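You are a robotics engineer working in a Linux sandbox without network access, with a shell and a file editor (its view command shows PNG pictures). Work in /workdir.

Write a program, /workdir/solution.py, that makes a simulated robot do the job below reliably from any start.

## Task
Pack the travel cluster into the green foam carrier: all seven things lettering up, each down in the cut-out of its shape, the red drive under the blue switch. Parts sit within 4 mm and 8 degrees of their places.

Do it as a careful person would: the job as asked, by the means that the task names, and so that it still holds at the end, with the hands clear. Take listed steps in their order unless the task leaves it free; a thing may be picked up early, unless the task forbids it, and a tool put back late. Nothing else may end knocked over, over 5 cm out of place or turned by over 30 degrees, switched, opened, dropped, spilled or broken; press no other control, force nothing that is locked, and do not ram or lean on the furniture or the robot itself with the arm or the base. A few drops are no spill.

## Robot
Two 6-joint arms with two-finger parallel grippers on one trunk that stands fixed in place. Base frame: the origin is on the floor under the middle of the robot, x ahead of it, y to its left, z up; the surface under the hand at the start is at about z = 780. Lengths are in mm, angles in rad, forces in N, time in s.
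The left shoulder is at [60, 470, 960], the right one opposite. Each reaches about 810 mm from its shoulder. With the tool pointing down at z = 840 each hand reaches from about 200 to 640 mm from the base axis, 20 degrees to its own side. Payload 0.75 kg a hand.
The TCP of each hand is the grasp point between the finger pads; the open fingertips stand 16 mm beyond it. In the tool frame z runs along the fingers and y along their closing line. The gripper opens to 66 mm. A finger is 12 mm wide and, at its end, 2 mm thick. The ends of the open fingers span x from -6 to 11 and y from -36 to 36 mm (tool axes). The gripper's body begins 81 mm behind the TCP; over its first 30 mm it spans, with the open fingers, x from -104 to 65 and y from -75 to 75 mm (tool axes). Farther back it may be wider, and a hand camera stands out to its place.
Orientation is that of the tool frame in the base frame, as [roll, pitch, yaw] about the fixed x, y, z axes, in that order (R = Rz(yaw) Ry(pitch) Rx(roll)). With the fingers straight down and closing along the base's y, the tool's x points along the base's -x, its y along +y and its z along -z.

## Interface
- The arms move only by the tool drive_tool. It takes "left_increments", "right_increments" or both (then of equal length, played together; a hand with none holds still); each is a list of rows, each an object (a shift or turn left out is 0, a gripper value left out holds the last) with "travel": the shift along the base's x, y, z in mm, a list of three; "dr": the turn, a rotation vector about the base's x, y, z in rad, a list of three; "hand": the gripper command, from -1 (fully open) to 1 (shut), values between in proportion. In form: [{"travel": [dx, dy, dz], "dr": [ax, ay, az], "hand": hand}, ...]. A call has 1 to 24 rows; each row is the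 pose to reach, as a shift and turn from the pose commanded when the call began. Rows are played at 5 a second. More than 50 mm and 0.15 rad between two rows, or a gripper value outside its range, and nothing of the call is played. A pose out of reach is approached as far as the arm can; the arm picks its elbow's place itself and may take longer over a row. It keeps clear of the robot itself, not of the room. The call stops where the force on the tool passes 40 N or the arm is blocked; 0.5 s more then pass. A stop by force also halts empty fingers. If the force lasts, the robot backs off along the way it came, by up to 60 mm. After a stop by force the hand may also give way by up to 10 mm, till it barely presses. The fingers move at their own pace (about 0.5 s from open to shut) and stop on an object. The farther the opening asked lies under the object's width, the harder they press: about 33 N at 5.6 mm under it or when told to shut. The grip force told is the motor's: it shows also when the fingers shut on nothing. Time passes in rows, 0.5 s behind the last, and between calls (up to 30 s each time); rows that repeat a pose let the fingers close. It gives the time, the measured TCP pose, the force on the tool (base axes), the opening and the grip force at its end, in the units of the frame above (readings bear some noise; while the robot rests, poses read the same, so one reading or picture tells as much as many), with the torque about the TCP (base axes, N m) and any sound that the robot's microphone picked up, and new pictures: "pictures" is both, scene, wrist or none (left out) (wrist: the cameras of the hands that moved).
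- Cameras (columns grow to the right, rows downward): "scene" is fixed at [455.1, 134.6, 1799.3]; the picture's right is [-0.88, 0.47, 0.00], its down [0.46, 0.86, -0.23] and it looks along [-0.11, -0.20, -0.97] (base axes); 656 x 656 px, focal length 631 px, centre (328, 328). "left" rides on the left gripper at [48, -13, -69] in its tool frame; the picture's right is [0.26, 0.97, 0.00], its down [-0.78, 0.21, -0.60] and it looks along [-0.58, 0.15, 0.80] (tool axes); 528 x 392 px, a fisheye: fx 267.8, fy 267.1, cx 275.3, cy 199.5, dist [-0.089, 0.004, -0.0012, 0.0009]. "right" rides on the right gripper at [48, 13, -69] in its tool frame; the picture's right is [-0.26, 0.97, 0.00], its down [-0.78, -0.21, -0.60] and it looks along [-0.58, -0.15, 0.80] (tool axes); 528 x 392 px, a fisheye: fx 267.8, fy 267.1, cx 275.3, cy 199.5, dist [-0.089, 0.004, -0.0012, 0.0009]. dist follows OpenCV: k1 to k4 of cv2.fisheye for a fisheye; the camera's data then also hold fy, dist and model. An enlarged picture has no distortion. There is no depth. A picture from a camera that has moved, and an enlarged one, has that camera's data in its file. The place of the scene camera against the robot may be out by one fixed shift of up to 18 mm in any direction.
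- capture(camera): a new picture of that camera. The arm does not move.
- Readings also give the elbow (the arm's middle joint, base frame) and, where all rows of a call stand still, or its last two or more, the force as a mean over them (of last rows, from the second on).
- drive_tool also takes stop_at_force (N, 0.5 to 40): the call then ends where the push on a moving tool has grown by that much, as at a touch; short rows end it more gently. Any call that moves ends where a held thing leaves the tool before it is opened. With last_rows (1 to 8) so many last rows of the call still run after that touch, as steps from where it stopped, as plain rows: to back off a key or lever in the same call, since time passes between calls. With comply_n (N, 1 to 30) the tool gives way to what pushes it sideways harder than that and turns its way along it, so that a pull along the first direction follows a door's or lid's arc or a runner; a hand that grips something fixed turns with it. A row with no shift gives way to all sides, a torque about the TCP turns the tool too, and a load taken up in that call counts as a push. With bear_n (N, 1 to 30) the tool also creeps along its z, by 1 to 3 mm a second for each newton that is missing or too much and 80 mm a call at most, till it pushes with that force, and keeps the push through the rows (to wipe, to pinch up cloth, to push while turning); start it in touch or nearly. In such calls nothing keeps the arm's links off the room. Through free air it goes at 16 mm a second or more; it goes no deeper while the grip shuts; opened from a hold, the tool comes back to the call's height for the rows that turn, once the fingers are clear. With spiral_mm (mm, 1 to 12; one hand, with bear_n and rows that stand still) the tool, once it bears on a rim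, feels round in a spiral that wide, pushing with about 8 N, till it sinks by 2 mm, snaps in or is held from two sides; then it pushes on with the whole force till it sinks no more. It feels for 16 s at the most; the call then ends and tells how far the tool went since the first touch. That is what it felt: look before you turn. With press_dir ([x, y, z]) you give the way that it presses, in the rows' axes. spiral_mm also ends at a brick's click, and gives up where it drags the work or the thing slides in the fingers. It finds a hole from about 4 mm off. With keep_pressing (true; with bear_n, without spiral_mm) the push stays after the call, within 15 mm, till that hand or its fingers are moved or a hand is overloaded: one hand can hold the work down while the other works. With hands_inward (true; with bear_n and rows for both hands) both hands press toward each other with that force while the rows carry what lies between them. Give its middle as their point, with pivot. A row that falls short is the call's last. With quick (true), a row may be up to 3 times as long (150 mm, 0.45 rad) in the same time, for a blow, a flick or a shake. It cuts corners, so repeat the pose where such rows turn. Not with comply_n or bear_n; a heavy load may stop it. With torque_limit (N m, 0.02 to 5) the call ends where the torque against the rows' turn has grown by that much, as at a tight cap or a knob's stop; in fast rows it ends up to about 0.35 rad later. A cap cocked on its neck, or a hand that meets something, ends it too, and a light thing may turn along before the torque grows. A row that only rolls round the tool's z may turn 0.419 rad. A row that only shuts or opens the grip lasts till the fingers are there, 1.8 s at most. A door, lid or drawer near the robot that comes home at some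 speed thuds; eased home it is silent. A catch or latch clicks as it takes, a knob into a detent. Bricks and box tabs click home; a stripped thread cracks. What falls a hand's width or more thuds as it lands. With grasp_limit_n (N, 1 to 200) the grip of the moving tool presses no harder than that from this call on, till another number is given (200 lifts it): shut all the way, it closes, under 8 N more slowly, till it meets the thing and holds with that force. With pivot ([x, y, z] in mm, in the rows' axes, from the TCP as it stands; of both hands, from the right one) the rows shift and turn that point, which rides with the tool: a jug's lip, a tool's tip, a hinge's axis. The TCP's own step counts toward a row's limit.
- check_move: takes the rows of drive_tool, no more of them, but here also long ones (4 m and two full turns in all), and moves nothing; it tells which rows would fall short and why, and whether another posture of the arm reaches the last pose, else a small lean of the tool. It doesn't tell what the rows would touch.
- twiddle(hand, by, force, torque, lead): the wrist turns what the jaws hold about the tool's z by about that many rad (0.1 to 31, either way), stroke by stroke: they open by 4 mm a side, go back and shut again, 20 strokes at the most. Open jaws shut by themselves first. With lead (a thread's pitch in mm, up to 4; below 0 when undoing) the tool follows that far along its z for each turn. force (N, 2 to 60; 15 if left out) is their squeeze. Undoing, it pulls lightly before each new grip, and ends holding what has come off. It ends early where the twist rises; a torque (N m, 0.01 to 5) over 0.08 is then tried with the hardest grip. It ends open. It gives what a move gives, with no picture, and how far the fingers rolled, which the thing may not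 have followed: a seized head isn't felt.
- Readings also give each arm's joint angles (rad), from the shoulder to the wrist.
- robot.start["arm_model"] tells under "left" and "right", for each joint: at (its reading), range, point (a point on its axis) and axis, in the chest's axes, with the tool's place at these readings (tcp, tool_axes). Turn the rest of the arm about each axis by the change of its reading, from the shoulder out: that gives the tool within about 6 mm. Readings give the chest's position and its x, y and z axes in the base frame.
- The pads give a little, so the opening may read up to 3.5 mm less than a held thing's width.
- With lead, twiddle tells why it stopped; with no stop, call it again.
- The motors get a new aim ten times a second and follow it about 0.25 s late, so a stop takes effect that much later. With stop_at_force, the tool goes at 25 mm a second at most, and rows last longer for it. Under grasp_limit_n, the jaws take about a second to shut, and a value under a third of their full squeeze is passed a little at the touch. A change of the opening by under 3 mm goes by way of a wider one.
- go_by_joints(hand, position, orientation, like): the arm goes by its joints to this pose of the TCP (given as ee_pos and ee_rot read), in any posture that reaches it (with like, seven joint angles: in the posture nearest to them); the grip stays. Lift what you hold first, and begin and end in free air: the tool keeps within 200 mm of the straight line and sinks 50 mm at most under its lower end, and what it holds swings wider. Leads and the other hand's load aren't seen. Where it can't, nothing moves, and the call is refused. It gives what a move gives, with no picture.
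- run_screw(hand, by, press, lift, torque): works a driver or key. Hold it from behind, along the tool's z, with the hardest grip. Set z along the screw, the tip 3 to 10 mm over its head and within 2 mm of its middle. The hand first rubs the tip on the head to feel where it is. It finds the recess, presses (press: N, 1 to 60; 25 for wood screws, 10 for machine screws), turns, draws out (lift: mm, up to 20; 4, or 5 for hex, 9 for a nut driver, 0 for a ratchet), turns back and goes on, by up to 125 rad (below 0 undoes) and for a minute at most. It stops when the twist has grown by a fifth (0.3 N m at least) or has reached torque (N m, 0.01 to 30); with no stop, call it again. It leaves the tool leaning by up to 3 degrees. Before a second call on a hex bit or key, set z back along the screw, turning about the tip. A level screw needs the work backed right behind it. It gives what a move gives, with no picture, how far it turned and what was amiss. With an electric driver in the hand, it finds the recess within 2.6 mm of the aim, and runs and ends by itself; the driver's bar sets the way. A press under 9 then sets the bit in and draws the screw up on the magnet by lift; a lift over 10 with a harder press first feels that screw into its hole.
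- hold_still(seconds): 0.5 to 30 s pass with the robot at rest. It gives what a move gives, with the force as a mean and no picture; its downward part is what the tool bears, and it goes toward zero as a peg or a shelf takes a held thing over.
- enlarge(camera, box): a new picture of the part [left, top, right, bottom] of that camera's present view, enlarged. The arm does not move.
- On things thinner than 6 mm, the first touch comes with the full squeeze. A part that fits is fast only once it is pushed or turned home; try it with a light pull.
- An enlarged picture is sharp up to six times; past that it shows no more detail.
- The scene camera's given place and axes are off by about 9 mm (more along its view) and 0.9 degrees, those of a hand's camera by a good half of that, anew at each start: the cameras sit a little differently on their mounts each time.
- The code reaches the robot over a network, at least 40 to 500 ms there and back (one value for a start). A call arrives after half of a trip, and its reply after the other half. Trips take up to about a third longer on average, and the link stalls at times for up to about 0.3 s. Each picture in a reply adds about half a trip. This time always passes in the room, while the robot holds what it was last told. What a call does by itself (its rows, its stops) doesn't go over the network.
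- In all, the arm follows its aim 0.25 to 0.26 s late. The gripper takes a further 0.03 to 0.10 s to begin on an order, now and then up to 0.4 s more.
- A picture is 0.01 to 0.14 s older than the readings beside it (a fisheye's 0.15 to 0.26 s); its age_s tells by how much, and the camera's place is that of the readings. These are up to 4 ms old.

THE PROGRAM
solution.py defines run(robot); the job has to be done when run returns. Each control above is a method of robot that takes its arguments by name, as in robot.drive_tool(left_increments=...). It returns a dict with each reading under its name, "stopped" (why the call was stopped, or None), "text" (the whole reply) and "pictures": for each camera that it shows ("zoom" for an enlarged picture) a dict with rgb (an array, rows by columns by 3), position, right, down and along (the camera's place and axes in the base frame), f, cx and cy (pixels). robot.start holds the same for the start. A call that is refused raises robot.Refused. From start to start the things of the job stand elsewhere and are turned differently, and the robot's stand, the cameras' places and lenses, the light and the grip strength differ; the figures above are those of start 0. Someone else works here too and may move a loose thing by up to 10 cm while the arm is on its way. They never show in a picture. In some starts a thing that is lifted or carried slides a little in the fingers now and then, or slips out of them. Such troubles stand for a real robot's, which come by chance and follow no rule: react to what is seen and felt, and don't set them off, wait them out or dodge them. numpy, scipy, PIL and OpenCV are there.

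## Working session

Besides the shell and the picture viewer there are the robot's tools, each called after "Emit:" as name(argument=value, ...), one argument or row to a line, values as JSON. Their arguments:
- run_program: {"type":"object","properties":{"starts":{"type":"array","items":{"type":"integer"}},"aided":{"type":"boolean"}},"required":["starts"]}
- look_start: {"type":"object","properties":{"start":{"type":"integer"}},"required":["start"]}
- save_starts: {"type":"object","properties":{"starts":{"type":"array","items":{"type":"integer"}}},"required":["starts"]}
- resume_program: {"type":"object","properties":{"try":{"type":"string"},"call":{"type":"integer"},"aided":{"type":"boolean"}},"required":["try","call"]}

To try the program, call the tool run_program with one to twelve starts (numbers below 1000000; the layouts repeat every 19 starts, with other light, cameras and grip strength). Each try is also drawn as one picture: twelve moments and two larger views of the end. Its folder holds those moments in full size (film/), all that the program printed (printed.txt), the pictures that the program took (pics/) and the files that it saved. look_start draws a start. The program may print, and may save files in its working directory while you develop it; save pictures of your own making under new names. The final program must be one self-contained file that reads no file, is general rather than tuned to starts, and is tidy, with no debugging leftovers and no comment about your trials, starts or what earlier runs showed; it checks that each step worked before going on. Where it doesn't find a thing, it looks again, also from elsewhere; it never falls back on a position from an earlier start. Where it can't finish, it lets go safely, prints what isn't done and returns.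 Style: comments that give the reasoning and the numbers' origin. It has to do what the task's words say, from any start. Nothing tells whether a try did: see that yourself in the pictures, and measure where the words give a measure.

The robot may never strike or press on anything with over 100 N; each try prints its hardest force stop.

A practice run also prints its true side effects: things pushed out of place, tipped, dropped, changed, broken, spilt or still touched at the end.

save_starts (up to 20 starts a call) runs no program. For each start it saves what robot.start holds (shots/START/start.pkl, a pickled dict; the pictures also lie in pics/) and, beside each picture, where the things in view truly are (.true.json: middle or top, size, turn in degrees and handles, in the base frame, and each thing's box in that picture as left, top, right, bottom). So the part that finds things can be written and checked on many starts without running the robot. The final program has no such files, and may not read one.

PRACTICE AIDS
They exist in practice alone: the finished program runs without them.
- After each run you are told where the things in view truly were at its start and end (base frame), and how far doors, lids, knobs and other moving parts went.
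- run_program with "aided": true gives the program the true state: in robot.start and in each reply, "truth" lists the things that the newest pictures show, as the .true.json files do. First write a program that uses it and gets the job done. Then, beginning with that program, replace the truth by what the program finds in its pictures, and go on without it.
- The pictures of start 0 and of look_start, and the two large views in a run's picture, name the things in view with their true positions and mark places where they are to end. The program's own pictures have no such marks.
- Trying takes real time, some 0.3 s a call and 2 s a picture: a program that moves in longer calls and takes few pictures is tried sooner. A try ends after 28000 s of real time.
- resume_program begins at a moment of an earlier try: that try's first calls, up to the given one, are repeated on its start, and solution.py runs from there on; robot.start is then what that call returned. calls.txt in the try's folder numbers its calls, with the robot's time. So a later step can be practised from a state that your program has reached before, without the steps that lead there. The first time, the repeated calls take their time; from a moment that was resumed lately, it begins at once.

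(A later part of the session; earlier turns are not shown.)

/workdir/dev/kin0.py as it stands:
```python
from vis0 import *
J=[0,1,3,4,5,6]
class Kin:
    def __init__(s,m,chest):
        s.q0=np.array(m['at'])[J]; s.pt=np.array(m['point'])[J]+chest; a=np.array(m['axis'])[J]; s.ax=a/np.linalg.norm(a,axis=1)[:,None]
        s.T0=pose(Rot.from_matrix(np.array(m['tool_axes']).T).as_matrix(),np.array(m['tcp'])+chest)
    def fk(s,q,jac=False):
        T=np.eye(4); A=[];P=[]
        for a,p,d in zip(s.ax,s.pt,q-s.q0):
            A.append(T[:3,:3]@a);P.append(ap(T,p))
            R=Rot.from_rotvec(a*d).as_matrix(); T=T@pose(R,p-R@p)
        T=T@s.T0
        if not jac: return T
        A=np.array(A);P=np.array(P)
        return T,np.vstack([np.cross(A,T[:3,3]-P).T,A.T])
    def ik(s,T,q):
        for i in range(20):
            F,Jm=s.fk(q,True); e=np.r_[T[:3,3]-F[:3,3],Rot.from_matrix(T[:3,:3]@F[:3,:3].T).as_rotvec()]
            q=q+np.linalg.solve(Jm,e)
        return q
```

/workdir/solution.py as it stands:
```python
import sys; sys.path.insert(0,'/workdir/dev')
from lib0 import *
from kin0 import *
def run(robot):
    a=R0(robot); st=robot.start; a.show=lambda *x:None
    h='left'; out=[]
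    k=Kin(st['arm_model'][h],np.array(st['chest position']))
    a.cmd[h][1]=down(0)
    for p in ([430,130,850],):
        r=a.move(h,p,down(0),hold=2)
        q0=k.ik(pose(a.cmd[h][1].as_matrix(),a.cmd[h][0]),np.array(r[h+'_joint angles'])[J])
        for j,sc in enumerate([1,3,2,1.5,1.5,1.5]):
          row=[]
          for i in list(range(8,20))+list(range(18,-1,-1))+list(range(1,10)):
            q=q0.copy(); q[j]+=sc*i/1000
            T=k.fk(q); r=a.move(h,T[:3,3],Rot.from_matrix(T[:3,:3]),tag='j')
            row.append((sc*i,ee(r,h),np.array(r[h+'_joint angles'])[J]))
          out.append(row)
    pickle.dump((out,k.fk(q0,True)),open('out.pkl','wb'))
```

View /tmp/a.png

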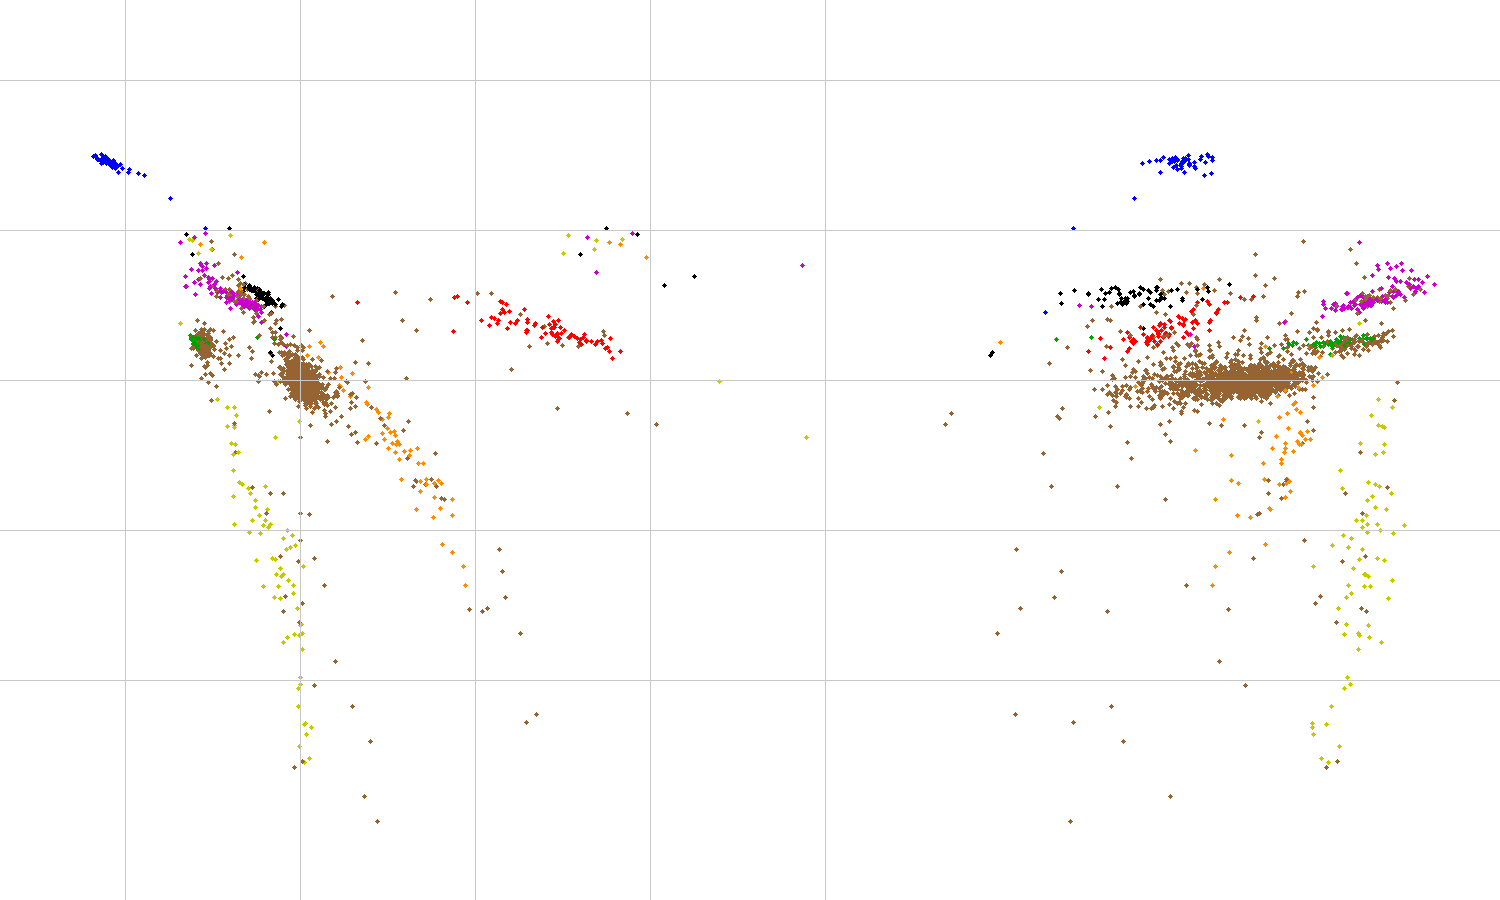

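```bash
mkdir -p /workdir/dev/parts; cd /workdir/dev/parts; cat > 10_base.py <<'E'
import itertools

import cv2
import numpy as np
from scipy.spatial.transform import Rotation

DEG = np.pi / 180
UP = np.array([0.0, 0.0, 1.0])


# ---------------------------------------------------------------- poses (4 x 4 matrices, mm)

def pose(rot, place):
    m = np.eye(4)
    m[:3, :3], m[:3, 3] = rot, place
    return m


def inverse(m):
    return pose(m[:3, :3].T, -m[:3, :3].T @ m[:3, 3])


def apply(m, points):
    return np.asarray(points, float) @ m[:3, :3].T + m[:3, 3]


def turn(vector):
    return cv2.Rodrigues(np.asarray(vector, float))[0]


def turn_vector(rot):
    return Rotation.from_matrix(rot).as_rotvec()


def level(x, y, z, yaw=0.0):
    return pose(turn([0, 0, yaw]), [x, y, z])


def shifted(m, by):
    return pose(m[:3, :3], m[:3, 3] + by)


def raised(m, by):
    return shifted(m, UP * by)


def yaw_of(m):
    return np.arctan2(m[1, 0], m[0, 0])


def tilt_of(m):
    return np.arccos(np.clip(m[2, 2], -1, 1))


def wrap(angle, period=2 * np.pi):
    return (angle + period / 2) % period - period / 2


def norm(v):
    return np.linalg.norm(v, axis=-1)


def unit(v):
    return v / (norm(v)[..., None] + 1e-12)


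def difference(a, b):
    """Shift and turn that take pose b to pose a, in the axes that both are given in."""
    return np.r_[a[:3, 3] - b[:3, 3], turn_vector(a[:3, :3] @ b[:3, :3].T)]


def between(a, b, share):
    step = difference(b, a) * share
    return pose(turn(step[3:]) @ a[:3, :3], a[:3, 3] + step[:3])


class Trouble(Exception):
    """A step did not work; the hands are in a state from which the job can go on."""

E
cat > 40_arm.py <<'E'

# ---------------------------------------------------------------- the arms

JOINTS = [0, 1, 3, 4, 5, 6]      # the third of the seven readings is no joint on these arms
FULL_OPENING = 66.0
# A joint that breaks loose from its friction slips on by itself; scatter of that slip in rad.
SLIP = np.array([0.8, 2.0, 2.0, 2.8, 2.8, 2.8]) * 1e-3
JOINT_SETS = np.array(list(itertools.product([False, True], repeat=6)))


class Chain:
    """The arm's kinematics, from the model that the robot gives."""

    def __init__(self, model, chest):
        self.at = np.array(model["at"])[JOINTS]
        self.limits = np.array(model["range"])[JOINTS]
        self.points = apply(chest, np.array(model["point"])[JOINTS])
        self.axes = unit(np.array(model["axis"])[JOINTS] @ chest[:3, :3].T)
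        axes = Rotation.from_matrix(np.transpose(model["tool_axes"])).as_matrix()
        self.tool = chest @ pose(axes, model["tcp"])
        self.shoulder = self.points[1]
        self.hand_length = norm(self.tool[:3, 3] - self.points[4])
        self.span = norm(self.points[2] - self.shoulder) + norm(self.points[4] - self.points[2])

    def forward(self, angles):
        """The tool's pose and its Jacobian."""
        m, axes, points = np.eye(4), [], []
        for axis, point, by in zip(self.axes, self.points, angles - self.at):
            axes.append(m[:3, :3] @ axis)
            points.append(apply(m, point))
            rot = turn(axis * by)
            m = m @ pose(rot, point - rot @ point)
        m = m @ self.tool
        return m, np.vstack([np.cross(axes, m[:3, 3] - points).T, np.transpose(axes)])

    def solve(self, target, angles):
        """Joint angles near the given ones that reach the pose, or None."""
        for _ in range(30):
            now, jacobian = self.forward(angles)
            miss = difference(target, now)
            if norm(miss * [1, 1, 1, 300, 300, 300]) < 0.01:
                inside = (angles > self.limits[:, 0] + 0.03) & (angles < self.limits[:, 1] - 0.03)
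                return angles if inside.all() else None
            step = np.linalg.lstsq(jacobian, miss, rcond=None)[0]
            angles = angles + step * min(1, 0.3 / np.abs(step).max())
        return None

    def wrist(self, m):
        """The wrist's middle for tool pose(s) m, from the shoulder."""
        return m[..., :3, 3] - self.hand_length * m[..., :3, 2] - self.shoulder

    def roll(self, m):
        """How far the hand is turned about the vertical from having its camera toward the shoulder."""
        wrist = self.wrist(m)
        heading = np.arctan2(-m[..., 0, 1], m[..., 1, 1])
        return wrap(heading - np.arctan2(wrist[..., 1], wrist[..., 0]))


class Arm:
    """One arm. Its methods take and give true poses of the tool in the room."""

    def __init__(self, robot, side):
        self.robot, self.side = robot, side
        start = robot.start
        chest = pose(np.transpose(start["chest axes"]), start["chest position"])
        self.chain = Chain(start["arm_model"][side], chest)
        self.lag = np.zeros(6)            # how far each joint's aim is ahead of the joint
        self.shift_error = np.zeros(3)    # true place less read place
        self.turn_error = np.zeros(3)     # the same for the turn, in axes that swing with the arm
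        self.read(start)
        self.mount = inverse(self.reading) @ View(start["pictures"][side]).pose

    def read(self, reply):
        rot = Rotation.from_euler("xyz", reply[self.side + "_ee_rot"]).as_matrix()
        self.reading = pose(rot, reply[self.side + "_ee_pos"])
        self.angles = np.array(reply[self.side + "_joint angles"])[JOINTS]
        self.opening = reply[self.side + "_grip_width"]
        self.force = np.array(reply[self.side + "_wrist_force"])

    def swing(self, m):
        out = m[:3, 3] - self.chain.shoulder
        return turn([0, 0, np.arctan2(out[1], out[0])])

    @property
    def pose(self):
        error = turn(self.swing(self.reading) @ self.turn_error)
        return pose(error @ self.reading[:3, :3], self.reading[:3, 3] + self.shift_error)

    def as_read(self, m):
        m = shifted(m, -self.shift_error)
        return pose(turn(self.swing(m) @ self.turn_error).T @ m[:3, :3], m[:3, 3])

    def correct(self, true_pose):
        """Learn from a picture where the tool truly is. Nearby the error stays within 0.3 mm."""
        error = difference(true_pose, self.reading)
        self.shift_error, self.turn_error = error[:3], self.swing(self.reading).T @ error[3:]

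    def play(self):
        """How far each joint's aim has to lead it before it moves (measured with joint ramps).

        The shoulder's friction grows with the weight on it, so with the arm's stretch."""
        stretch = norm(self.chain.wrist(self.reading)[:2])
        return np.array([3.0, 2.3 + 0.029 * stretch, 5.0, 3.5, 3.5, 3.0]) * 1e-3

    def drive(self, aims, opening=None, **options):
        """Play joint aims, given as changes from the present aim, as rows of drive_tool."""
        begin = self.angles + self.lag
        origin = self.chain.forward(begin)[0]
        rows = []
        for aim in aims:
            step = difference(self.chain.forward(begin + aim)[0], origin)
            rows.append({"travel": step[:3].tolist(), "dr": step[3:].tolist()})
            if opening is not None:
                rows[-1]["hand"] = float(np.clip(1 - 2 * opening / FULL_OPENING, -1, 1))
        reply = self.robot.drive_tool(**{self.side + "_increments": rows}, **options)
        self.read(reply)
        # After a stop the robot takes a new aim of its own, close to where the arm stands.
        self.lag = np.zeros(6) if reply["stopped"] else begin + aims[-1] - self.angles
        return reply

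    def path(self, target, step):
        """Joint angles along the straight way to a read pose, easing in and out."""
        begin, chain = self.reading, self.chain
        # The hand's roll has an end stop, so its turn about the vertical may go the long way round.
        heading = [np.arctan2(-m[0, 1], m[1, 1]) for m in (begin, target)]
        wrists = [chain.wrist(m) for m in (begin, target)]
        swing = np.arctan2(wrists[1][1], wrists[1][0]) - np.arctan2(wrists[0][1], wrists[0][0])
        spin = wrap(swing) + chain.roll(target) - chain.roll(begin)
        leans = [pose(turn([0, 0, -h]) @ m[:3, :3], m[:3, 3]) for h, m in zip(heading, (begin, target))]
        rest = difference(leans[1], leans[0])
        count = max(norm(rest[:3]) / step, (abs(spin) + norm(rest[3:])) / 0.12)
        shares = np.ones(1)
        if count > 1:
            even = np.linspace(0, 1, int(count * 1.25) + 2)[1:]
            shares = even - 0.25 * np.sin(2 * np.pi * even) / (2 * np.pi) * 0.9
        angles = chain.solve(begin, self.angles)
        angles = first = self.angles if angles is None else angles
        out = []
        for share in shares:
            m = between(leans[0], leans[1], share)
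            angles = chain.solve(pose(turn([0, 0, heading[0] + spin * share]) @ m[:3, :3], m[:3, 3]), angles)
            if angles is None:
                raise Trouble(f"the {self.side} arm does not reach along this way")
            out.append(angles - first + self.angles)
        return out

    def go(self, target, step=35.0, opening=None):
        """Move straight to a pose, each joint's aim leading by that joint's play."""
        path = self.path(self.as_read(target), step)
        while path:
            part, path = path[:22], path[22:]
            before, lead, aims = self.angles, self.lag, []
            for last, angles in zip([before] + part, part):
                moves = np.abs(angles - last) > 1e-3
                lead = np.where(moves, np.sign(angles - last) * self.play(), lead)
                aims.append(angles + lead - before - self.lag)
            reply = self.drive(limit_steps(self.chain, before + self.lag, aims), opening)
            if reply["stopped"]:
                raise Trouble(f"the {self.side} arm was stopped: {reply['stopped']}")
            # A joint that has just slid some way is known to trail its aim by its play.
            self.lag = np.where(moves & (np.abs(self.angles - before) > 0.02), lead, self.lag)

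    def miss(self, target, point):
        """What is left to go to a pose: the shift of a point of the tool, and the turn."""
        now = self.pose
        return np.r_[apply(target, point) - apply(now, point), difference(target, now)[3:]]

    def nudge(self, target, point, tolerance):
        """One small step toward a pose. Every joint that moves adds its slip, so few are moved."""
        jacobian = self.chain.forward(self.angles)[1]
        jacobian[:3] += np.cross(jacobian[3:].T, self.reading[:3, :3] @ point).T
        jacobian /= tolerance[:, None]
        miss = self.miss(target, point) / tolerance
        slip_cost = (jacobian ** 2).sum(0) * SLIP ** 2
        best_cost, step = np.inf, None
        for moved in JOINT_SETS[1:]:
            part = jacobian[:, moved]
            by = np.linalg.solve(part.T @ part + np.eye(moved.sum()) / 0.05 ** 2, part.T @ miss)
            cost = norm(miss - part @ by) ** 2 + slip_cost[moved].sum()
            if cost < best_cost:
                best_cost, step = cost, np.zeros(6)
                step[moved] = by
        way = np.sign(step)
        slack = np.maximum(self.play() - way * self.lag, 0)
        reply = self.drive([way * (slack + np.maximum(np.abs(step), SLIP * 0.6))])
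        if reply["stopped"]:
            raise Trouble(f"the {self.side} arm was stopped: {reply['stopped']}")

    def settle(self, target, point, tolerance, tries):
        """Nudge until the pose is met within the tolerance (3 in mm, 3 in rad); tells if it is."""
        for _ in range(tries):
            if (np.abs(self.miss(target, point)) < tolerance).all():
                return True
            self.nudge(target, point, tolerance)
        return bool((np.abs(self.miss(target, point)) < tolerance).all())

    def grip(self, opening, **options):
        return self.drive([np.zeros(6)] * 2, opening, **options)

    def look(self):
        """A picture of the hand camera. It is up to 0.26 s old, so the arm stands still first."""
        reply = self.drive([np.zeros(6)], pictures="wrist")
        return View(reply["pictures"][self.side], self.pose @ self.mount)


def limit_steps(chain, begin, aims):
    """Halve the rows that the friction lead has made longer than the robot takes (50 mm, 0.15 rad)."""
    out = [np.zeros(6)]
    for aim in aims:
        step = difference(chain.forward(begin + aim)[0], chain.forward(begin + out[-1])[0])
        if (norm(step[:3]) > 48 or norm(step[3:]) > 0.145) and len(out) + len(aims) < 50:
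            out.append((out[-1] + aim) / 2)
        out.append(aim)
    return out[1:]

E
cat > /workdir/dev/t_servo.py <<'E'
class View:
    def __init__(s,p,m=None): s.pose=pose(Rotation.from_matrix(np.stack([p['right'],p['down'],p['along']],1)).as_matrix(),p['position'])
def down(x,y,z,yaw,pitch=0): return pose(turn([0,0,yaw])@turn([0,-pitch,0])@np.diag([-1.,1,-1]),[x,y,z])
def run(robot):
    np.set_printoptions(precision=2,suppress=True,linewidth=200)
    a=Arm(robot,'left'); rng=np.random.default_rng(0)
    tol=np.array([.4,.4,1.0,.8*DEG,.8*DEG,.35*DEG]); pt=np.array([0,0,26.]); U=np.array([1,1,1,57.3,57.3,57.3])
    for p in [(350,250,850,.3,0),(450,100,850,-1,0),(480,70,850,-2,0),(580,110,850,-.6,.4)]:
        T=down(*p); a.go(raised(T,25)); print('go',a.miss(raised(T,25),pt)*U); a.go(T); print('go',a.miss(T,pt)*U)
        for k in range(5):
            n=0
            while not a.settle(T,pt,tol,0) and n<20:
                a.nudge(T,pt,tol); n+=1
                if k==0 or n==1 and k>2: print('    ',a.miss(T,pt)*U)
            print(k,'nudges',n,a.miss(T,pt)*U)
            T=shifted(T,np.r_[rng.normal(0,1,2),0]) if k<2 else raised(T,-3)
        a.go(raised(T,30))
E
cd /workdir; cat dev/parts/10_base.py dev/parts/40_arm.py dev/t_servo.py > solution.py
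```

```text
(no output)
```

Emit:
run_program(
  starts=[1],
  aided=true,
)

```text
start 1: the program ran to its end; ended at 216 s after 257 calls; force stops 0; side effects: none; picture: runs/010_start1/film.png
truly, at the start (base frame, mm): green foam carrier middle [474.0, 112.0, 797.0], turned 10.0 degrees; red pocket drive middle [453.0, -266.0, 788.0], turned 117.0 degrees; blue pocket switch middle [556.0, 319.0, 791.0], turned -101.0 degrees; white slim node middle [336.0, 320.0, 791.0], turned 17.0 degrees; white slim node middle [407.0, -62.0, 791.0], turned -102.0 degrees; orange battery middle [300.0, -65.0, 792.0], turned 45.0 degrees; black charger middle [471.0, -415.0, 794.0], turned -59.0 degrees; yellow puck aerial middle [533.0, -108.0, 791.0], turned 3.0 degrees; foam wedge middle [556.0, -313.0, 789.0], turned -90.0 degrees
truly, at the end (base frame, mm): green foam carrier middle [474.0, 112.0, 797.0], turned 10.0 degrees; red pocket drive middle [453.0, -266.0, 788.0], turned 117.0 degrees; blue pocket switch middle [556.0, 319.0, 791.0], turned -101.0 degrees; white slim node middle [336.0, 320.0, 791.0], turned 17.0 degrees; white slim node middle [407.0, -62.0, 791.0], turned -102.0 degrees; orange battery middle [300.0, -65.0, 792.0], turned 45.0 degrees; black charger middle [471.0, -415.0, 794.0], turned -59.0 degrees; yellow puck aerial middle [533.0, -108.0, 791.0], turned 3.0 degrees; power bank middle [825.0, 80.0, 788.0], turned -90.0 degrees; charge level button middle [830.0, 80.0, 798.0], slid to -0.0 (shut 0.0, open 1.0); router lead usb plug middle [715.0, -140.0, 784.0], turned 37.0 degrees; foam wedge middle [556.0, -313.0, 789.0], turned -90.0 degrees
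truly, parts that move: charge level button slides from 0 (shut) to 1 (open) mm: -0 at the start, -0 to -0 on the way, -0 at the end
0.11 -0.08]
2 nudges 6 [-0.35 -0.19  0.9  -0.22 -0.18 -0.2 ]
     [-0.37 -0.21 -1.3  -0.25 -0.14 -0.02]
3 nudges 20 [-0.41 -1.5  -0.9  -0.24 -0.05 -0.02]
     [-1.05  0.62 -0.9   0.03  0.27  0.09]
4 nudges 18 [ 0.22  0.03  0.2   0.26  0.55 -0.02]
go [ 2.12  0.25  5.88 -0.35 -2.46 -0.98]
go [ 2.14  4.74 -3.71  1.2  -0.96  0.1 ]
     [ 1.43 -0.15  3.    0.11 -0.72  0.49]
     [-0.89 -2.55 -1.4   0.1  -0.46 -0.08]
     [-1.09 -2.05  0.8   0.1  -0.46 -0.31]
     [ 0.41  0.05  1.5   0.1  -0.46 -0.31]
     [-0.34  0.97 -1.7   0.38 -0.14  0.55]
     [-0.74 -3.28 -0.8   0.05 -0.57  0.21]
     [-1.02 -2.46 -0.8   0.08 -0.39 -0.42]
     [-1.22 -0.52  1.9   0.61 -0.18  0.32]
     [ 2.53 -1.15  0.5   0.33 -0.51  0.44]
     [-1.47 -1.12 -1.5   0.83  0.16 -0.2 ]
     [-1.67 -1.62  4.5   0.83  0.16 -0.2 ]
     [ 0.94 -1.42  2.6   0.4  -0.08 -0.02]
     [-0.06  0.08 -0.2   0.63  0.13  0.09]
0 nudges 13 [-0.06  0.08 -0.2   0.63  0.13  0.09]
1 nudges 2 [-0.4   0.36 -0.5   0.73  0.21 -0.03]
2 nudges 20 [-1.31 -1.77  0.1   0.55 -0.03 -0.08]
     [ 0.34 -0.95 -0.1   0.37 -0.15 -0.2 ]
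3 nudges 20 [-0.66 -0.95  1.5   0.6   0.08 -0.31]
     [-0.16 -0.55 -1.3   0.6   0.07  0.43]
4 nudges 3 [ 0.24  0.15 -0.9   0.6   0.08 -0.2 ]
go [ 4.54  1.    7.47 -0.28  0.4   0.07]
go [ 2.22  3.48 -0.18  0.19  0.43 -0.  ]
     [ 1.27  1.1   3.39 -0.04  0.09  0.11]
     [-0.61  0.03  1.09  0.01  0.06  0.2 ]
     [-0.83  0.19  0.57  0.25  0.04 -0.11]
     [ 1.22 -1.74  1.51 -0.2  -0.63 -0.4 ]
     [ 5.89  6.84  0.42 -0.09 -0.08  0.54]
     [ 1.37  0.5  -0.2   0.07 -0.05  0.47]
     [-1.25 -1.   -1.83 -0.19  0.34 -0.11]
     [-0.41 -0.51  2.5   0.02 -0.01 -0.13]
     [ 5.02  6.69  2.02 -0.05 -0.11  0.73]
     [ 1.27  2.1   1.3   0.16 -0.11  0.23]
     [ 0.19  0.52  1.1   0.24 -0.17  0.16]
     [-1.49 -1.29  0.89 -0.12  0.15 -0.28]
     [ 4.04  7.32 -0.05  0.09  0.28  0.57]
     [ 2.73  1.94  0.56 -0.22 -0.27  0.19]
     [ 1.92 -0.02  0.57 -0.3  -0.28 -0.  ]
     [-0.42  0.25 -0.63 -0.06  0.25 -0.16]
     [-0.89 -0.51 -0.53  0.03  0.19 -0.12]
     [ 4.39  6.91 -0.93  0.03  0.19  0.69]
     [ 1.24  2.88 -1.24  0.06  0.24  0.4 ]
     [ 2.83 -0.81  3.17 -0.3  -0.28  0.11]
0 nudges 20 [ 2.83 -0.81  3.17 -0.3  -0.28  0.11]
1 nudges 16 [ 0.14 -0.33  0.7   0.24 -0.17 -0.07]
2 nudges 20 [ 4.56  6.51 -0.68 -0.31  0.07  0.6 ]
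     [ 1.7   1.21  3.89 -0.36 -0.38  0.11]
3 nudges 12 [-0.18  0.17  0.21  0.45  0.32  0.23]
     [ 0.01  0.24  3.35  0.71 -0.13 -0.71]
4 nudges 20 [ 0.47 -0.1  -1.58  0.42  0.27  0.52]
```

```bash
cd /workdir; cat $(ls -d runs/*start1 | tail -1)/printed.txt | head -120
```

```text
go [ 3.66 -2.25 -0.2  -0.12  0.08 -0.09]
go [-0.35 -0.5  -0.4   0.   -0.12 -0.03]
     [ 0.31 -0.32  0.6   0.17 -0.25  0.2 ]
0 nudges 1 [ 0.31 -0.32  0.6   0.17 -0.25  0.2 ]
1 nudges 19 [-0.17 -0.31  0.9   0.27  0.2  -0.03]
2 nudges 3 [ 0.22 -0.36 -0.8   0.36  0.11  0.08]
     [-1.14  0.12  0.6   0.33  0.22 -0.38]
3 nudges 5 [0.09 0.15 0.4  0.16 0.17 0.2 ]
     [0.84 1.76 0.1  0.2  0.06 0.2 ]
4 nudges 4 [-0.15  0.11  1.    0.09  0.03  0.08]
go [ 1.29 -1.69  6.29  0.02 -1.52  0.31]
go [ 3.11  3.24  1.39  0.32 -1.13 -0.08]
     [-0.65  0.21 -0.2  -0.21  0.11 -0.08]
     [-0.77  0.19 -0.6  -0.24  0.16 -0.08]
     [ 0.08 -0.24 -0.7  -0.3   0.05  0.09]
0 nudges 3 [ 0.08 -0.24 -0.7  -0.3   0.05  0.09]
1 nudges 20 [ 0.51 -0.79  1.8  -0.55 -0.11 -0.08]
2 nudges 6 [-0.35 -0.19  0.9  -0.22 -0.18 -0.2 ]
     [-0.37 -0.21 -1.3  -0.25 -0.14 -0.02]
3 nudges 20 [-0.41 -1.5  -0.9  -0.24 -0.05 -0.02]
     [-1.05  0.62 -0.9   0.03  0.27  0.09]
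4 nudges 18 [ 0.22  0.03  0.2   0.26  0.55 -0.02]
go [ 2.12  0.25  5.88 -0.35 -2.46 -0.98]
go [ 2.14  4.74 -3.71  1.2  -0.96  0.1 ]
     [ 1.43 -0.15  3.    0.11 -0.72  0.49]
     [-0.89 -2.55 -1.4   0.1  -0.46 -0.08]
     [-1.09 -2.05  0.8   0.1  -0.46 -0.31]
     [ 0.41  0.05  1.5   0.1  -0.46 -0.31]
     [-0.34  0.97 -1.7   0.38 -0.14  0.55]
     [-0.74 -3.28 -0.8   0.05 -0.57  0.21]
     [-1.02 -2.46 -0.8   0.08 -0.39 -0.42]
     [-1.22 -0.52  1.9   0.61 -0.18  0.32]
     [ 2.53 -1.15  0.5   0.33 -0.51  0.44]
     [-1.47 -1.12 -1.5   0.83  0.16 -0.2 ]
     [-1.67 -1.62  4.5   0.83  0.16 -0.2 ]
     [ 0.94 -1.42  2.6   0.4  -0.08 -0.02]
     [-0.06  0.08 -0.2   0.63  0.13  0.09]
0 nudges 13 [-0.06  0.08 -0.2   0.63  0.13  0.09]
1 nudges 2 [-0.4   0.36 -0.5   0.73  0.21 -0.03]
2 nudges 20 [-1.31 -1.77  0.1   0.55 -0.03 -0.08]
     [ 0.34 -0.95 -0.1   0.37 -0.15 -0.2 ]
3 nudges 20 [-0.66 -0.95  1.5   0.6   0.08 -0.31]
     [-0.16 -0.55 -1.3   0.6   0.07  0.43]
4 nudges 3 [ 0.24  0.15 -0.9   0.6   0.08 -0.2 ]
go [ 4.54  1.    7.47 -0.28  0.4   0.07]
go [ 2.22  3.48 -0.18  0.19  0.43 -0.  ]
     [ 1.27  1.1   3.39 -0.04  0.09  0.11]
     [-0.61  0.03  1.09  0.01  0.06  0.2 ]
     [-0.83  0.19  0.57  0.25  0.04 -0.11]
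     [ 1.22 -1.74  1.51 -0.2  -0.63 -0.4 ]
     [ 5.89  6.84  0.42 -0.09 -0.08  0.54]
     [ 1.37  0.5  -0.2   0.07 -0.05  0.47]
     [-1.25 -1.   -1.83 -0.19  0.34 -0.11]
     [-0.41 -0.51  2.5   0.02 -0.01 -0.13]
     [ 5.02  6.69  2.02 -0.05 -0.11  0.73]
     [ 1.27  2.1   1.3   0.16 -0.11  0.23]
     [ 0.19  0.52  1.1   0.24 -0.17  0.16]
     [-1.49 -1.29  0.89 -0.12  0.15 -0.28]
     [ 4.04  7.32 -0.05  0.09  0.28  0.57]
     [ 2.73  1.94  0.56 -0.22 -0.27  0.19]
     [ 1.92 -0.02  0.57 -0.3  -0.28 -0.  ]
     [-0.42  0.25 -0.63 -0.06  0.25 -0.16]
     [-0.89 -0.51 -0.53  0.03  0.19 -0.12]
     [ 4.39  6.91 -0.93  0.03  0.19  0.69]
     [ 1.24  2.88 -1.24  0.06  0.24  0.4 ]
     [ 2.83 -0.81  3.17 -0.3  -0.28  0.11]
0 nudges 20 [ 2.83 -0.81  3.17 -0.3  -0.28  0.11]
1 nudges 16 [ 0.14 -0.33  0.7   0.24 -0.17 -0.07]
2 nudges 20 [ 4.56  6.51 -0.68 -0.31  0.07  0.6 ]
     [ 1.7   1.21  3.89 -0.36 -0.38  0.11]
3 nudges 12 [-0.18  0.17  0.21  0.45  0.32  0.23]
     [ 0.01  0.24  3.35  0.71 -0.13 -0.71]
4 nudges 20 [ 0.47 -0.1  -1.58  0.42  0.27  0.52]
```

```bash
cd /workdir; ls; ls dev dev/parts runs; cat dev/parts/10_base.py; cat dev/parts/40_arm.py
```

```text
dev
pics
runs
shots
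solution.py
start0
dev:
__pycache__
explore1.py
kin0.py
lib0.py
parts
t_servo.py
vis0.py

dev/parts:
10_base.py
40_arm.py

runs:
002_start1
003_start1
004_start1
005_start1
006_start1
007_start13
007_start3
008_start1
008_start22
010_start1
import itertools

import cv2
import numpy as np
from scipy.spatial.transform import Rotation

DEG = np.pi / 180
UP = np.array([0.0, 0.0, 1.0])


# ---------------------------------------------------------------- poses (4 x 4 matrices, mm)

def pose(rot, place):
    m = np.eye(4)
    m[:3, :3], m[:3, 3] = rot, place
    return m


def inverse(m):
    return pose(m[:3, :3].T, -m[:3, :3].T @ m[:3, 3])


def apply(m, points):
    return np.asarray(points, float) @ m[:3, :3].T + m[:3, 3]


def turn(vector):
    return cv2.Rodrigues(np.asarray(vector, float))[0]


def turn_vector(rot):
    return Rotation.from_matrix(rot).as_rotvec()


def level(x, y, z, yaw=0.0):
    return pose(turn([0, 0, yaw]), [x, y, z])


def shifted(m, by):
    return pose(m[:3, :3], m[:3, 3] + by)


def raised(m, by):
    return shifted(m, UP * by)


def yaw_of(m):
    return np.arctan2(m[1, 0], m[0, 0])


def tilt_of(m):
    return np.arccos(np.clip(m[2, 2], -1, 1))


def wrap(angle, period=2 * np.pi):
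    return (angle + period / 2) % period - period / 2


def norm(v):
    return np.linalg.norm(v, axis=-1)


def unit(v):
    return v / (norm(v)[..., None] + 1e-12)


def difference(a, b):
    """Shift and turn that take pose b to pose a, in the axes that both are given in."""
    return np.r_[a[:3, 3] - b[:3, 3], turn_vector(a[:3, :3] @ b[:3, :3].T)]


def between(a, b, share):
    step = difference(b, a) * share
    return pose(turn(step[3:]) @ a[:3, :3], a[:3, 3] + step[:3])


class Trouble(Exception):
    """A step did not work; the hands are in a state from which the job can go on."""


# ---------------------------------------------------------------- the arms

JOINTS = [0, 1, 3, 4, 5, 6]      # the third of the seven readings is no joint on these arms
FULL_OPENING = 66.0
# A joint that breaks loose from its friction slips on by itself; scatter of that slip in rad.
SLIP = np.array([0.8, 2.0, 2.0, 2.8, 2.8, 2.8]) * 1e-3
JOINT_SETS = np.array(list(itertools.product([False, True], repeat=6)))


class Chain:
    """The arm's kinematics, from the model that the robot gives."""

    def __init__(self, model, chest):
        self.at = np.array(model["at"])[JOINTS]
        self.limits = np.array(model["range"])[JOINTS]
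        self.points = apply(chest, np.array(model["point"])[JOINTS])
        self.axes = unit(np.array(model["axis"])[JOINTS] @ chest[:3, :3].T)
        axes = Rotation.from_matrix(np.transpose(model["tool_axes"])).as_matrix()
        self.tool = chest @ pose(axes, model["tcp"])
        self.shoulder = self.points[1]
        self.hand_length = norm(self.tool[:3, 3] - self.points[4])
        self.span = norm(self.points[2] - self.shoulder) + norm(self.points[4] - self.points[2])

    def forward(self, angles):
        """The tool's pose and its Jacobian."""
        m, axes, points = np.eye(4), [], []
        for axis, point, by in zip(self.axes, self.points, angles - self.at):
            axes.append(m[:3, :3] @ axis)
            points.append(apply(m, point))
            rot = turn(axis * by)
            m = m @ pose(rot, point - rot @ point)
        m = m @ self.tool
        return m, np.vstack([np.cross(axes, m[:3, 3] - points).T, np.transpose(axes)])

    def solve(self, target, angles):
        """Joint angles near the given ones that reach the pose, or None."""
        for _ in range(30):
            now, jacobian = self.forward(angles)
            miss = difference(target, now)
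            if norm(miss * [1, 1, 1, 300, 300, 300]) < 0.01:
                inside = (angles > self.limits[:, 0] + 0.03) & (angles < self.limits[:, 1] - 0.03)
                return angles if inside.all() else None
            step = np.linalg.lstsq(jacobian, miss, rcond=None)[0]
            angles = angles + step * min(1, 0.3 / np.abs(step).max())
        return None

    def wrist(self, m):
        """The wrist's middle for tool pose(s) m, from the shoulder."""
        return m[..., :3, 3] - self.hand_length * m[..., :3, 2] - self.shoulder

    def roll(self, m):
        """How far the hand is turned about the vertical from having its camera toward the shoulder."""
        wrist = self.wrist(m)
        heading = np.arctan2(-m[..., 0, 1], m[..., 1, 1])
        return wrap(heading - np.arctan2(wrist[..., 1], wrist[..., 0]))


class Arm:
    """One arm. Its methods take and give true poses of the tool in the room."""

    def __init__(self, robot, side):
        self.robot, self.side = robot, side
        start = robot.start
        chest = pose(np.transpose(start["chest axes"]), start["chest position"])
        self.chain = Chain(start["arm_model"][side], chest)
        self.lag = np.zeros(6)            # how far each joint's aim is ahead of the joint
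        self.shift_error = np.zeros(3)    # true place less read place
        self.turn_error = np.zeros(3)     # the same for the turn, in axes that swing with the arm
        self.read(start)
        self.mount = inverse(self.reading) @ View(start["pictures"][side]).pose

    def read(self, reply):
        rot = Rotation.from_euler("xyz", reply[self.side + "_ee_rot"]).as_matrix()
        self.reading = pose(rot, reply[self.side + "_ee_pos"])
        self.angles = np.array(reply[self.side + "_joint angles"])[JOINTS]
        self.opening = reply[self.side + "_grip_width"]
        self.force = np.array(reply[self.side + "_wrist_force"])

    def swing(self, m):
        out = m[:3, 3] - self.chain.shoulder
        return turn([0, 0, np.arctan2(out[1], out[0])])

    @property
    def pose(self):
        error = turn(self.swing(self.reading) @ self.turn_error)
        return pose(error @ self.reading[:3, :3], self.reading[:3, 3] + self.shift_error)

    def as_read(self, m):
        m = shifted(m, -self.shift_error)
        return pose(turn(self.swing(m) @ self.turn_error).T @ m[:3, :3], m[:3, 3])

    def correct(self, true_pose):
        """Learn from a picture where the tool truly is. Nearby the error stays within 0.3 mm."""
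        error = difference(true_pose, self.reading)
        self.shift_error, self.turn_error = error[:3], self.swing(self.reading).T @ error[3:]

    def play(self):
        """How far each joint's aim has to lead it before it moves (measured with joint ramps).

        The shoulder's friction grows with the weight on it, so with the arm's stretch."""
        stretch = norm(self.chain.wrist(self.reading)[:2])
        return np.array([3.0, 2.3 + 0.029 * stretch, 5.0, 3.5, 3.5, 3.0]) * 1e-3

    def drive(self, aims, opening=None, **options):
        """Play joint aims, given as changes from the present aim, as rows of drive_tool."""
        begin = self.angles + self.lag
        origin = self.chain.forward(begin)[0]
        rows = []
        for aim in aims:
            step = difference(self.chain.forward(begin + aim)[0], origin)
            rows.append({"travel": step[:3].tolist(), "dr": step[3:].tolist()})
            if opening is not None:
                rows[-1]["hand"] = float(np.clip(1 - 2 * opening / FULL_OPENING, -1, 1))
        reply = self.robot.drive_tool(**{self.side + "_increments": rows}, **options)
        self.read(reply)
        # After a stop the robot takes a new aim of its own, close to where the arm stands.
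        self.lag = np.zeros(6) if reply["stopped"] else begin + aims[-1] - self.angles
        return reply

    def path(self, target, step):
        """Joint angles along the straight way to a read pose, easing in and out."""
        begin, chain = self.reading, self.chain
        # The hand's roll has an end stop, so its turn about the vertical may go the long way round.
        heading = [np.arctan2(-m[0, 1], m[1, 1]) for m in (begin, target)]
        wrists = [chain.wrist(m) for m in (begin, target)]
        swing = np.arctan2(wrists[1][1], wrists[1][0]) - np.arctan2(wrists[0][1], wrists[0][0])
        spin = wrap(swing) + chain.roll(target) - chain.roll(begin)
        leans = [pose(turn([0, 0, -h]) @ m[:3, :3], m[:3, 3]) for h, m in zip(heading, (begin, target))]
        rest = difference(leans[1], leans[0])
        count = max(norm(rest[:3]) / step, (abs(spin) + norm(rest[3:])) / 0.12)
        shares = np.ones(1)
        if count > 1:
            even = np.linspace(0, 1, int(count * 1.25) + 2)[1:]
            shares = even - 0.25 * np.sin(2 * np.pi * even) / (2 * np.pi) * 0.9
        angles = chain.solve(begin, self.angles)
        angles = first = self.angles if angles is None else angles
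        out = []
        for share in shares:
            m = between(leans[0], leans[1], share)
            angles = chain.solve(pose(turn([0, 0, heading[0] + spin * share]) @ m[:3, :3], m[:3, 3]), angles)
            if angles is None:
                raise Trouble(f"the {self.side} arm does not reach along this way")
            out.append(angles - first + self.angles)
        return out

    def go(self, target, step=35.0, opening=None):
        """Move straight to a pose, each joint's aim leading by that joint's play."""
        path = self.path(self.as_read(target), step)
        while path:
            part, path = path[:22], path[22:]
            before, lead, aims = self.angles, self.lag, []
            for last, angles in zip([before] + part, part):
                moves = np.abs(angles - last) > 1e-3
                lead = np.where(moves, np.sign(angles - last) * self.play(), lead)
                aims.append(angles + lead - before - self.lag)
            reply = self.drive(limit_steps(self.chain, before + self.lag, aims), opening)
            if reply["stopped"]:
                raise Trouble(f"the {self.side} arm was stopped: {reply['stopped']}")
            # A joint that has just slid some way is known to trail its aim by its play.
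            self.lag = np.where(moves & (np.abs(self.angles - before) > 0.02), lead, self.lag)

    def miss(self, target, point):
        """What is left to go to a pose: the shift of a point of the tool, and the turn."""
        now = self.pose
        return np.r_[apply(target, point) - apply(now, point), difference(target, now)[3:]]

    def nudge(self, target, point, tolerance):
        """One small step toward a pose. Every joint that moves adds its slip, so few are moved."""
        jacobian = self.chain.forward(self.angles)[1]
        jacobian[:3] += np.cross(jacobian[3:].T, self.reading[:3, :3] @ point).T
        jacobian /= tolerance[:, None]
        miss = self.miss(target, point) / tolerance
        slip_cost = (jacobian ** 2).sum(0) * SLIP ** 2
        best_cost, step = np.inf, None
        for moved in JOINT_SETS[1:]:
            part = jacobian[:, moved]
            by = np.linalg.solve(part.T @ part + np.eye(moved.sum()) / 0.05 ** 2, part.T @ miss)
            cost = norm(miss - part @ by) ** 2 + slip_cost[moved].sum()
            if cost < best_cost:
                best_cost, step = cost, np.zeros(6)
                step[moved] = by
        way = np.sign(step)
        slack = np.maximum(self.play() - way * self.lag, 0)
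        reply = self.drive([way * (slack + np.maximum(np.abs(step), SLIP * 0.6))])
        if reply["stopped"]:
            raise Trouble(f"the {self.side} arm was stopped: {reply['stopped']}")

    def settle(self, target, point, tolerance, tries):
        """Nudge until the pose is met within the tolerance (3 in mm, 3 in rad); tells if it is."""
        for _ in range(tries):
            if (np.abs(self.miss(target, point)) < tolerance).all():
                return True
            self.nudge(target, point, tolerance)
        return bool((np.abs(self.miss(target, point)) < tolerance).all())

    def grip(self, opening, **options):
        return self.drive([np.zeros(6)] * 2, opening, **options)

    def look(self):
        """A picture of the hand camera. It is up to 0.26 s old, so the arm stands still first."""
        reply = self.drive([np.zeros(6)], pictures="wrist")
        return View(reply["pictures"][self.side], self.pose @ self.mount)


def limit_steps(chain, begin, aims):
    """Halve the rows that the friction lead has made longer than the robot takes (50 mm, 0.15 rad)."""
    out = [np.zeros(6)]
    for aim in aims:
        step = difference(chain.forward(begin + aim)[0], chain.forward(begin + out[-1])[0])
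        if (norm(step[:3]) > 48 or norm(step[3:]) > 0.145) and len(out) + len(aims) < 50:
            out.append((out[-1] + aim) / 2)
        out.append(aim)
    return out[1:]
```

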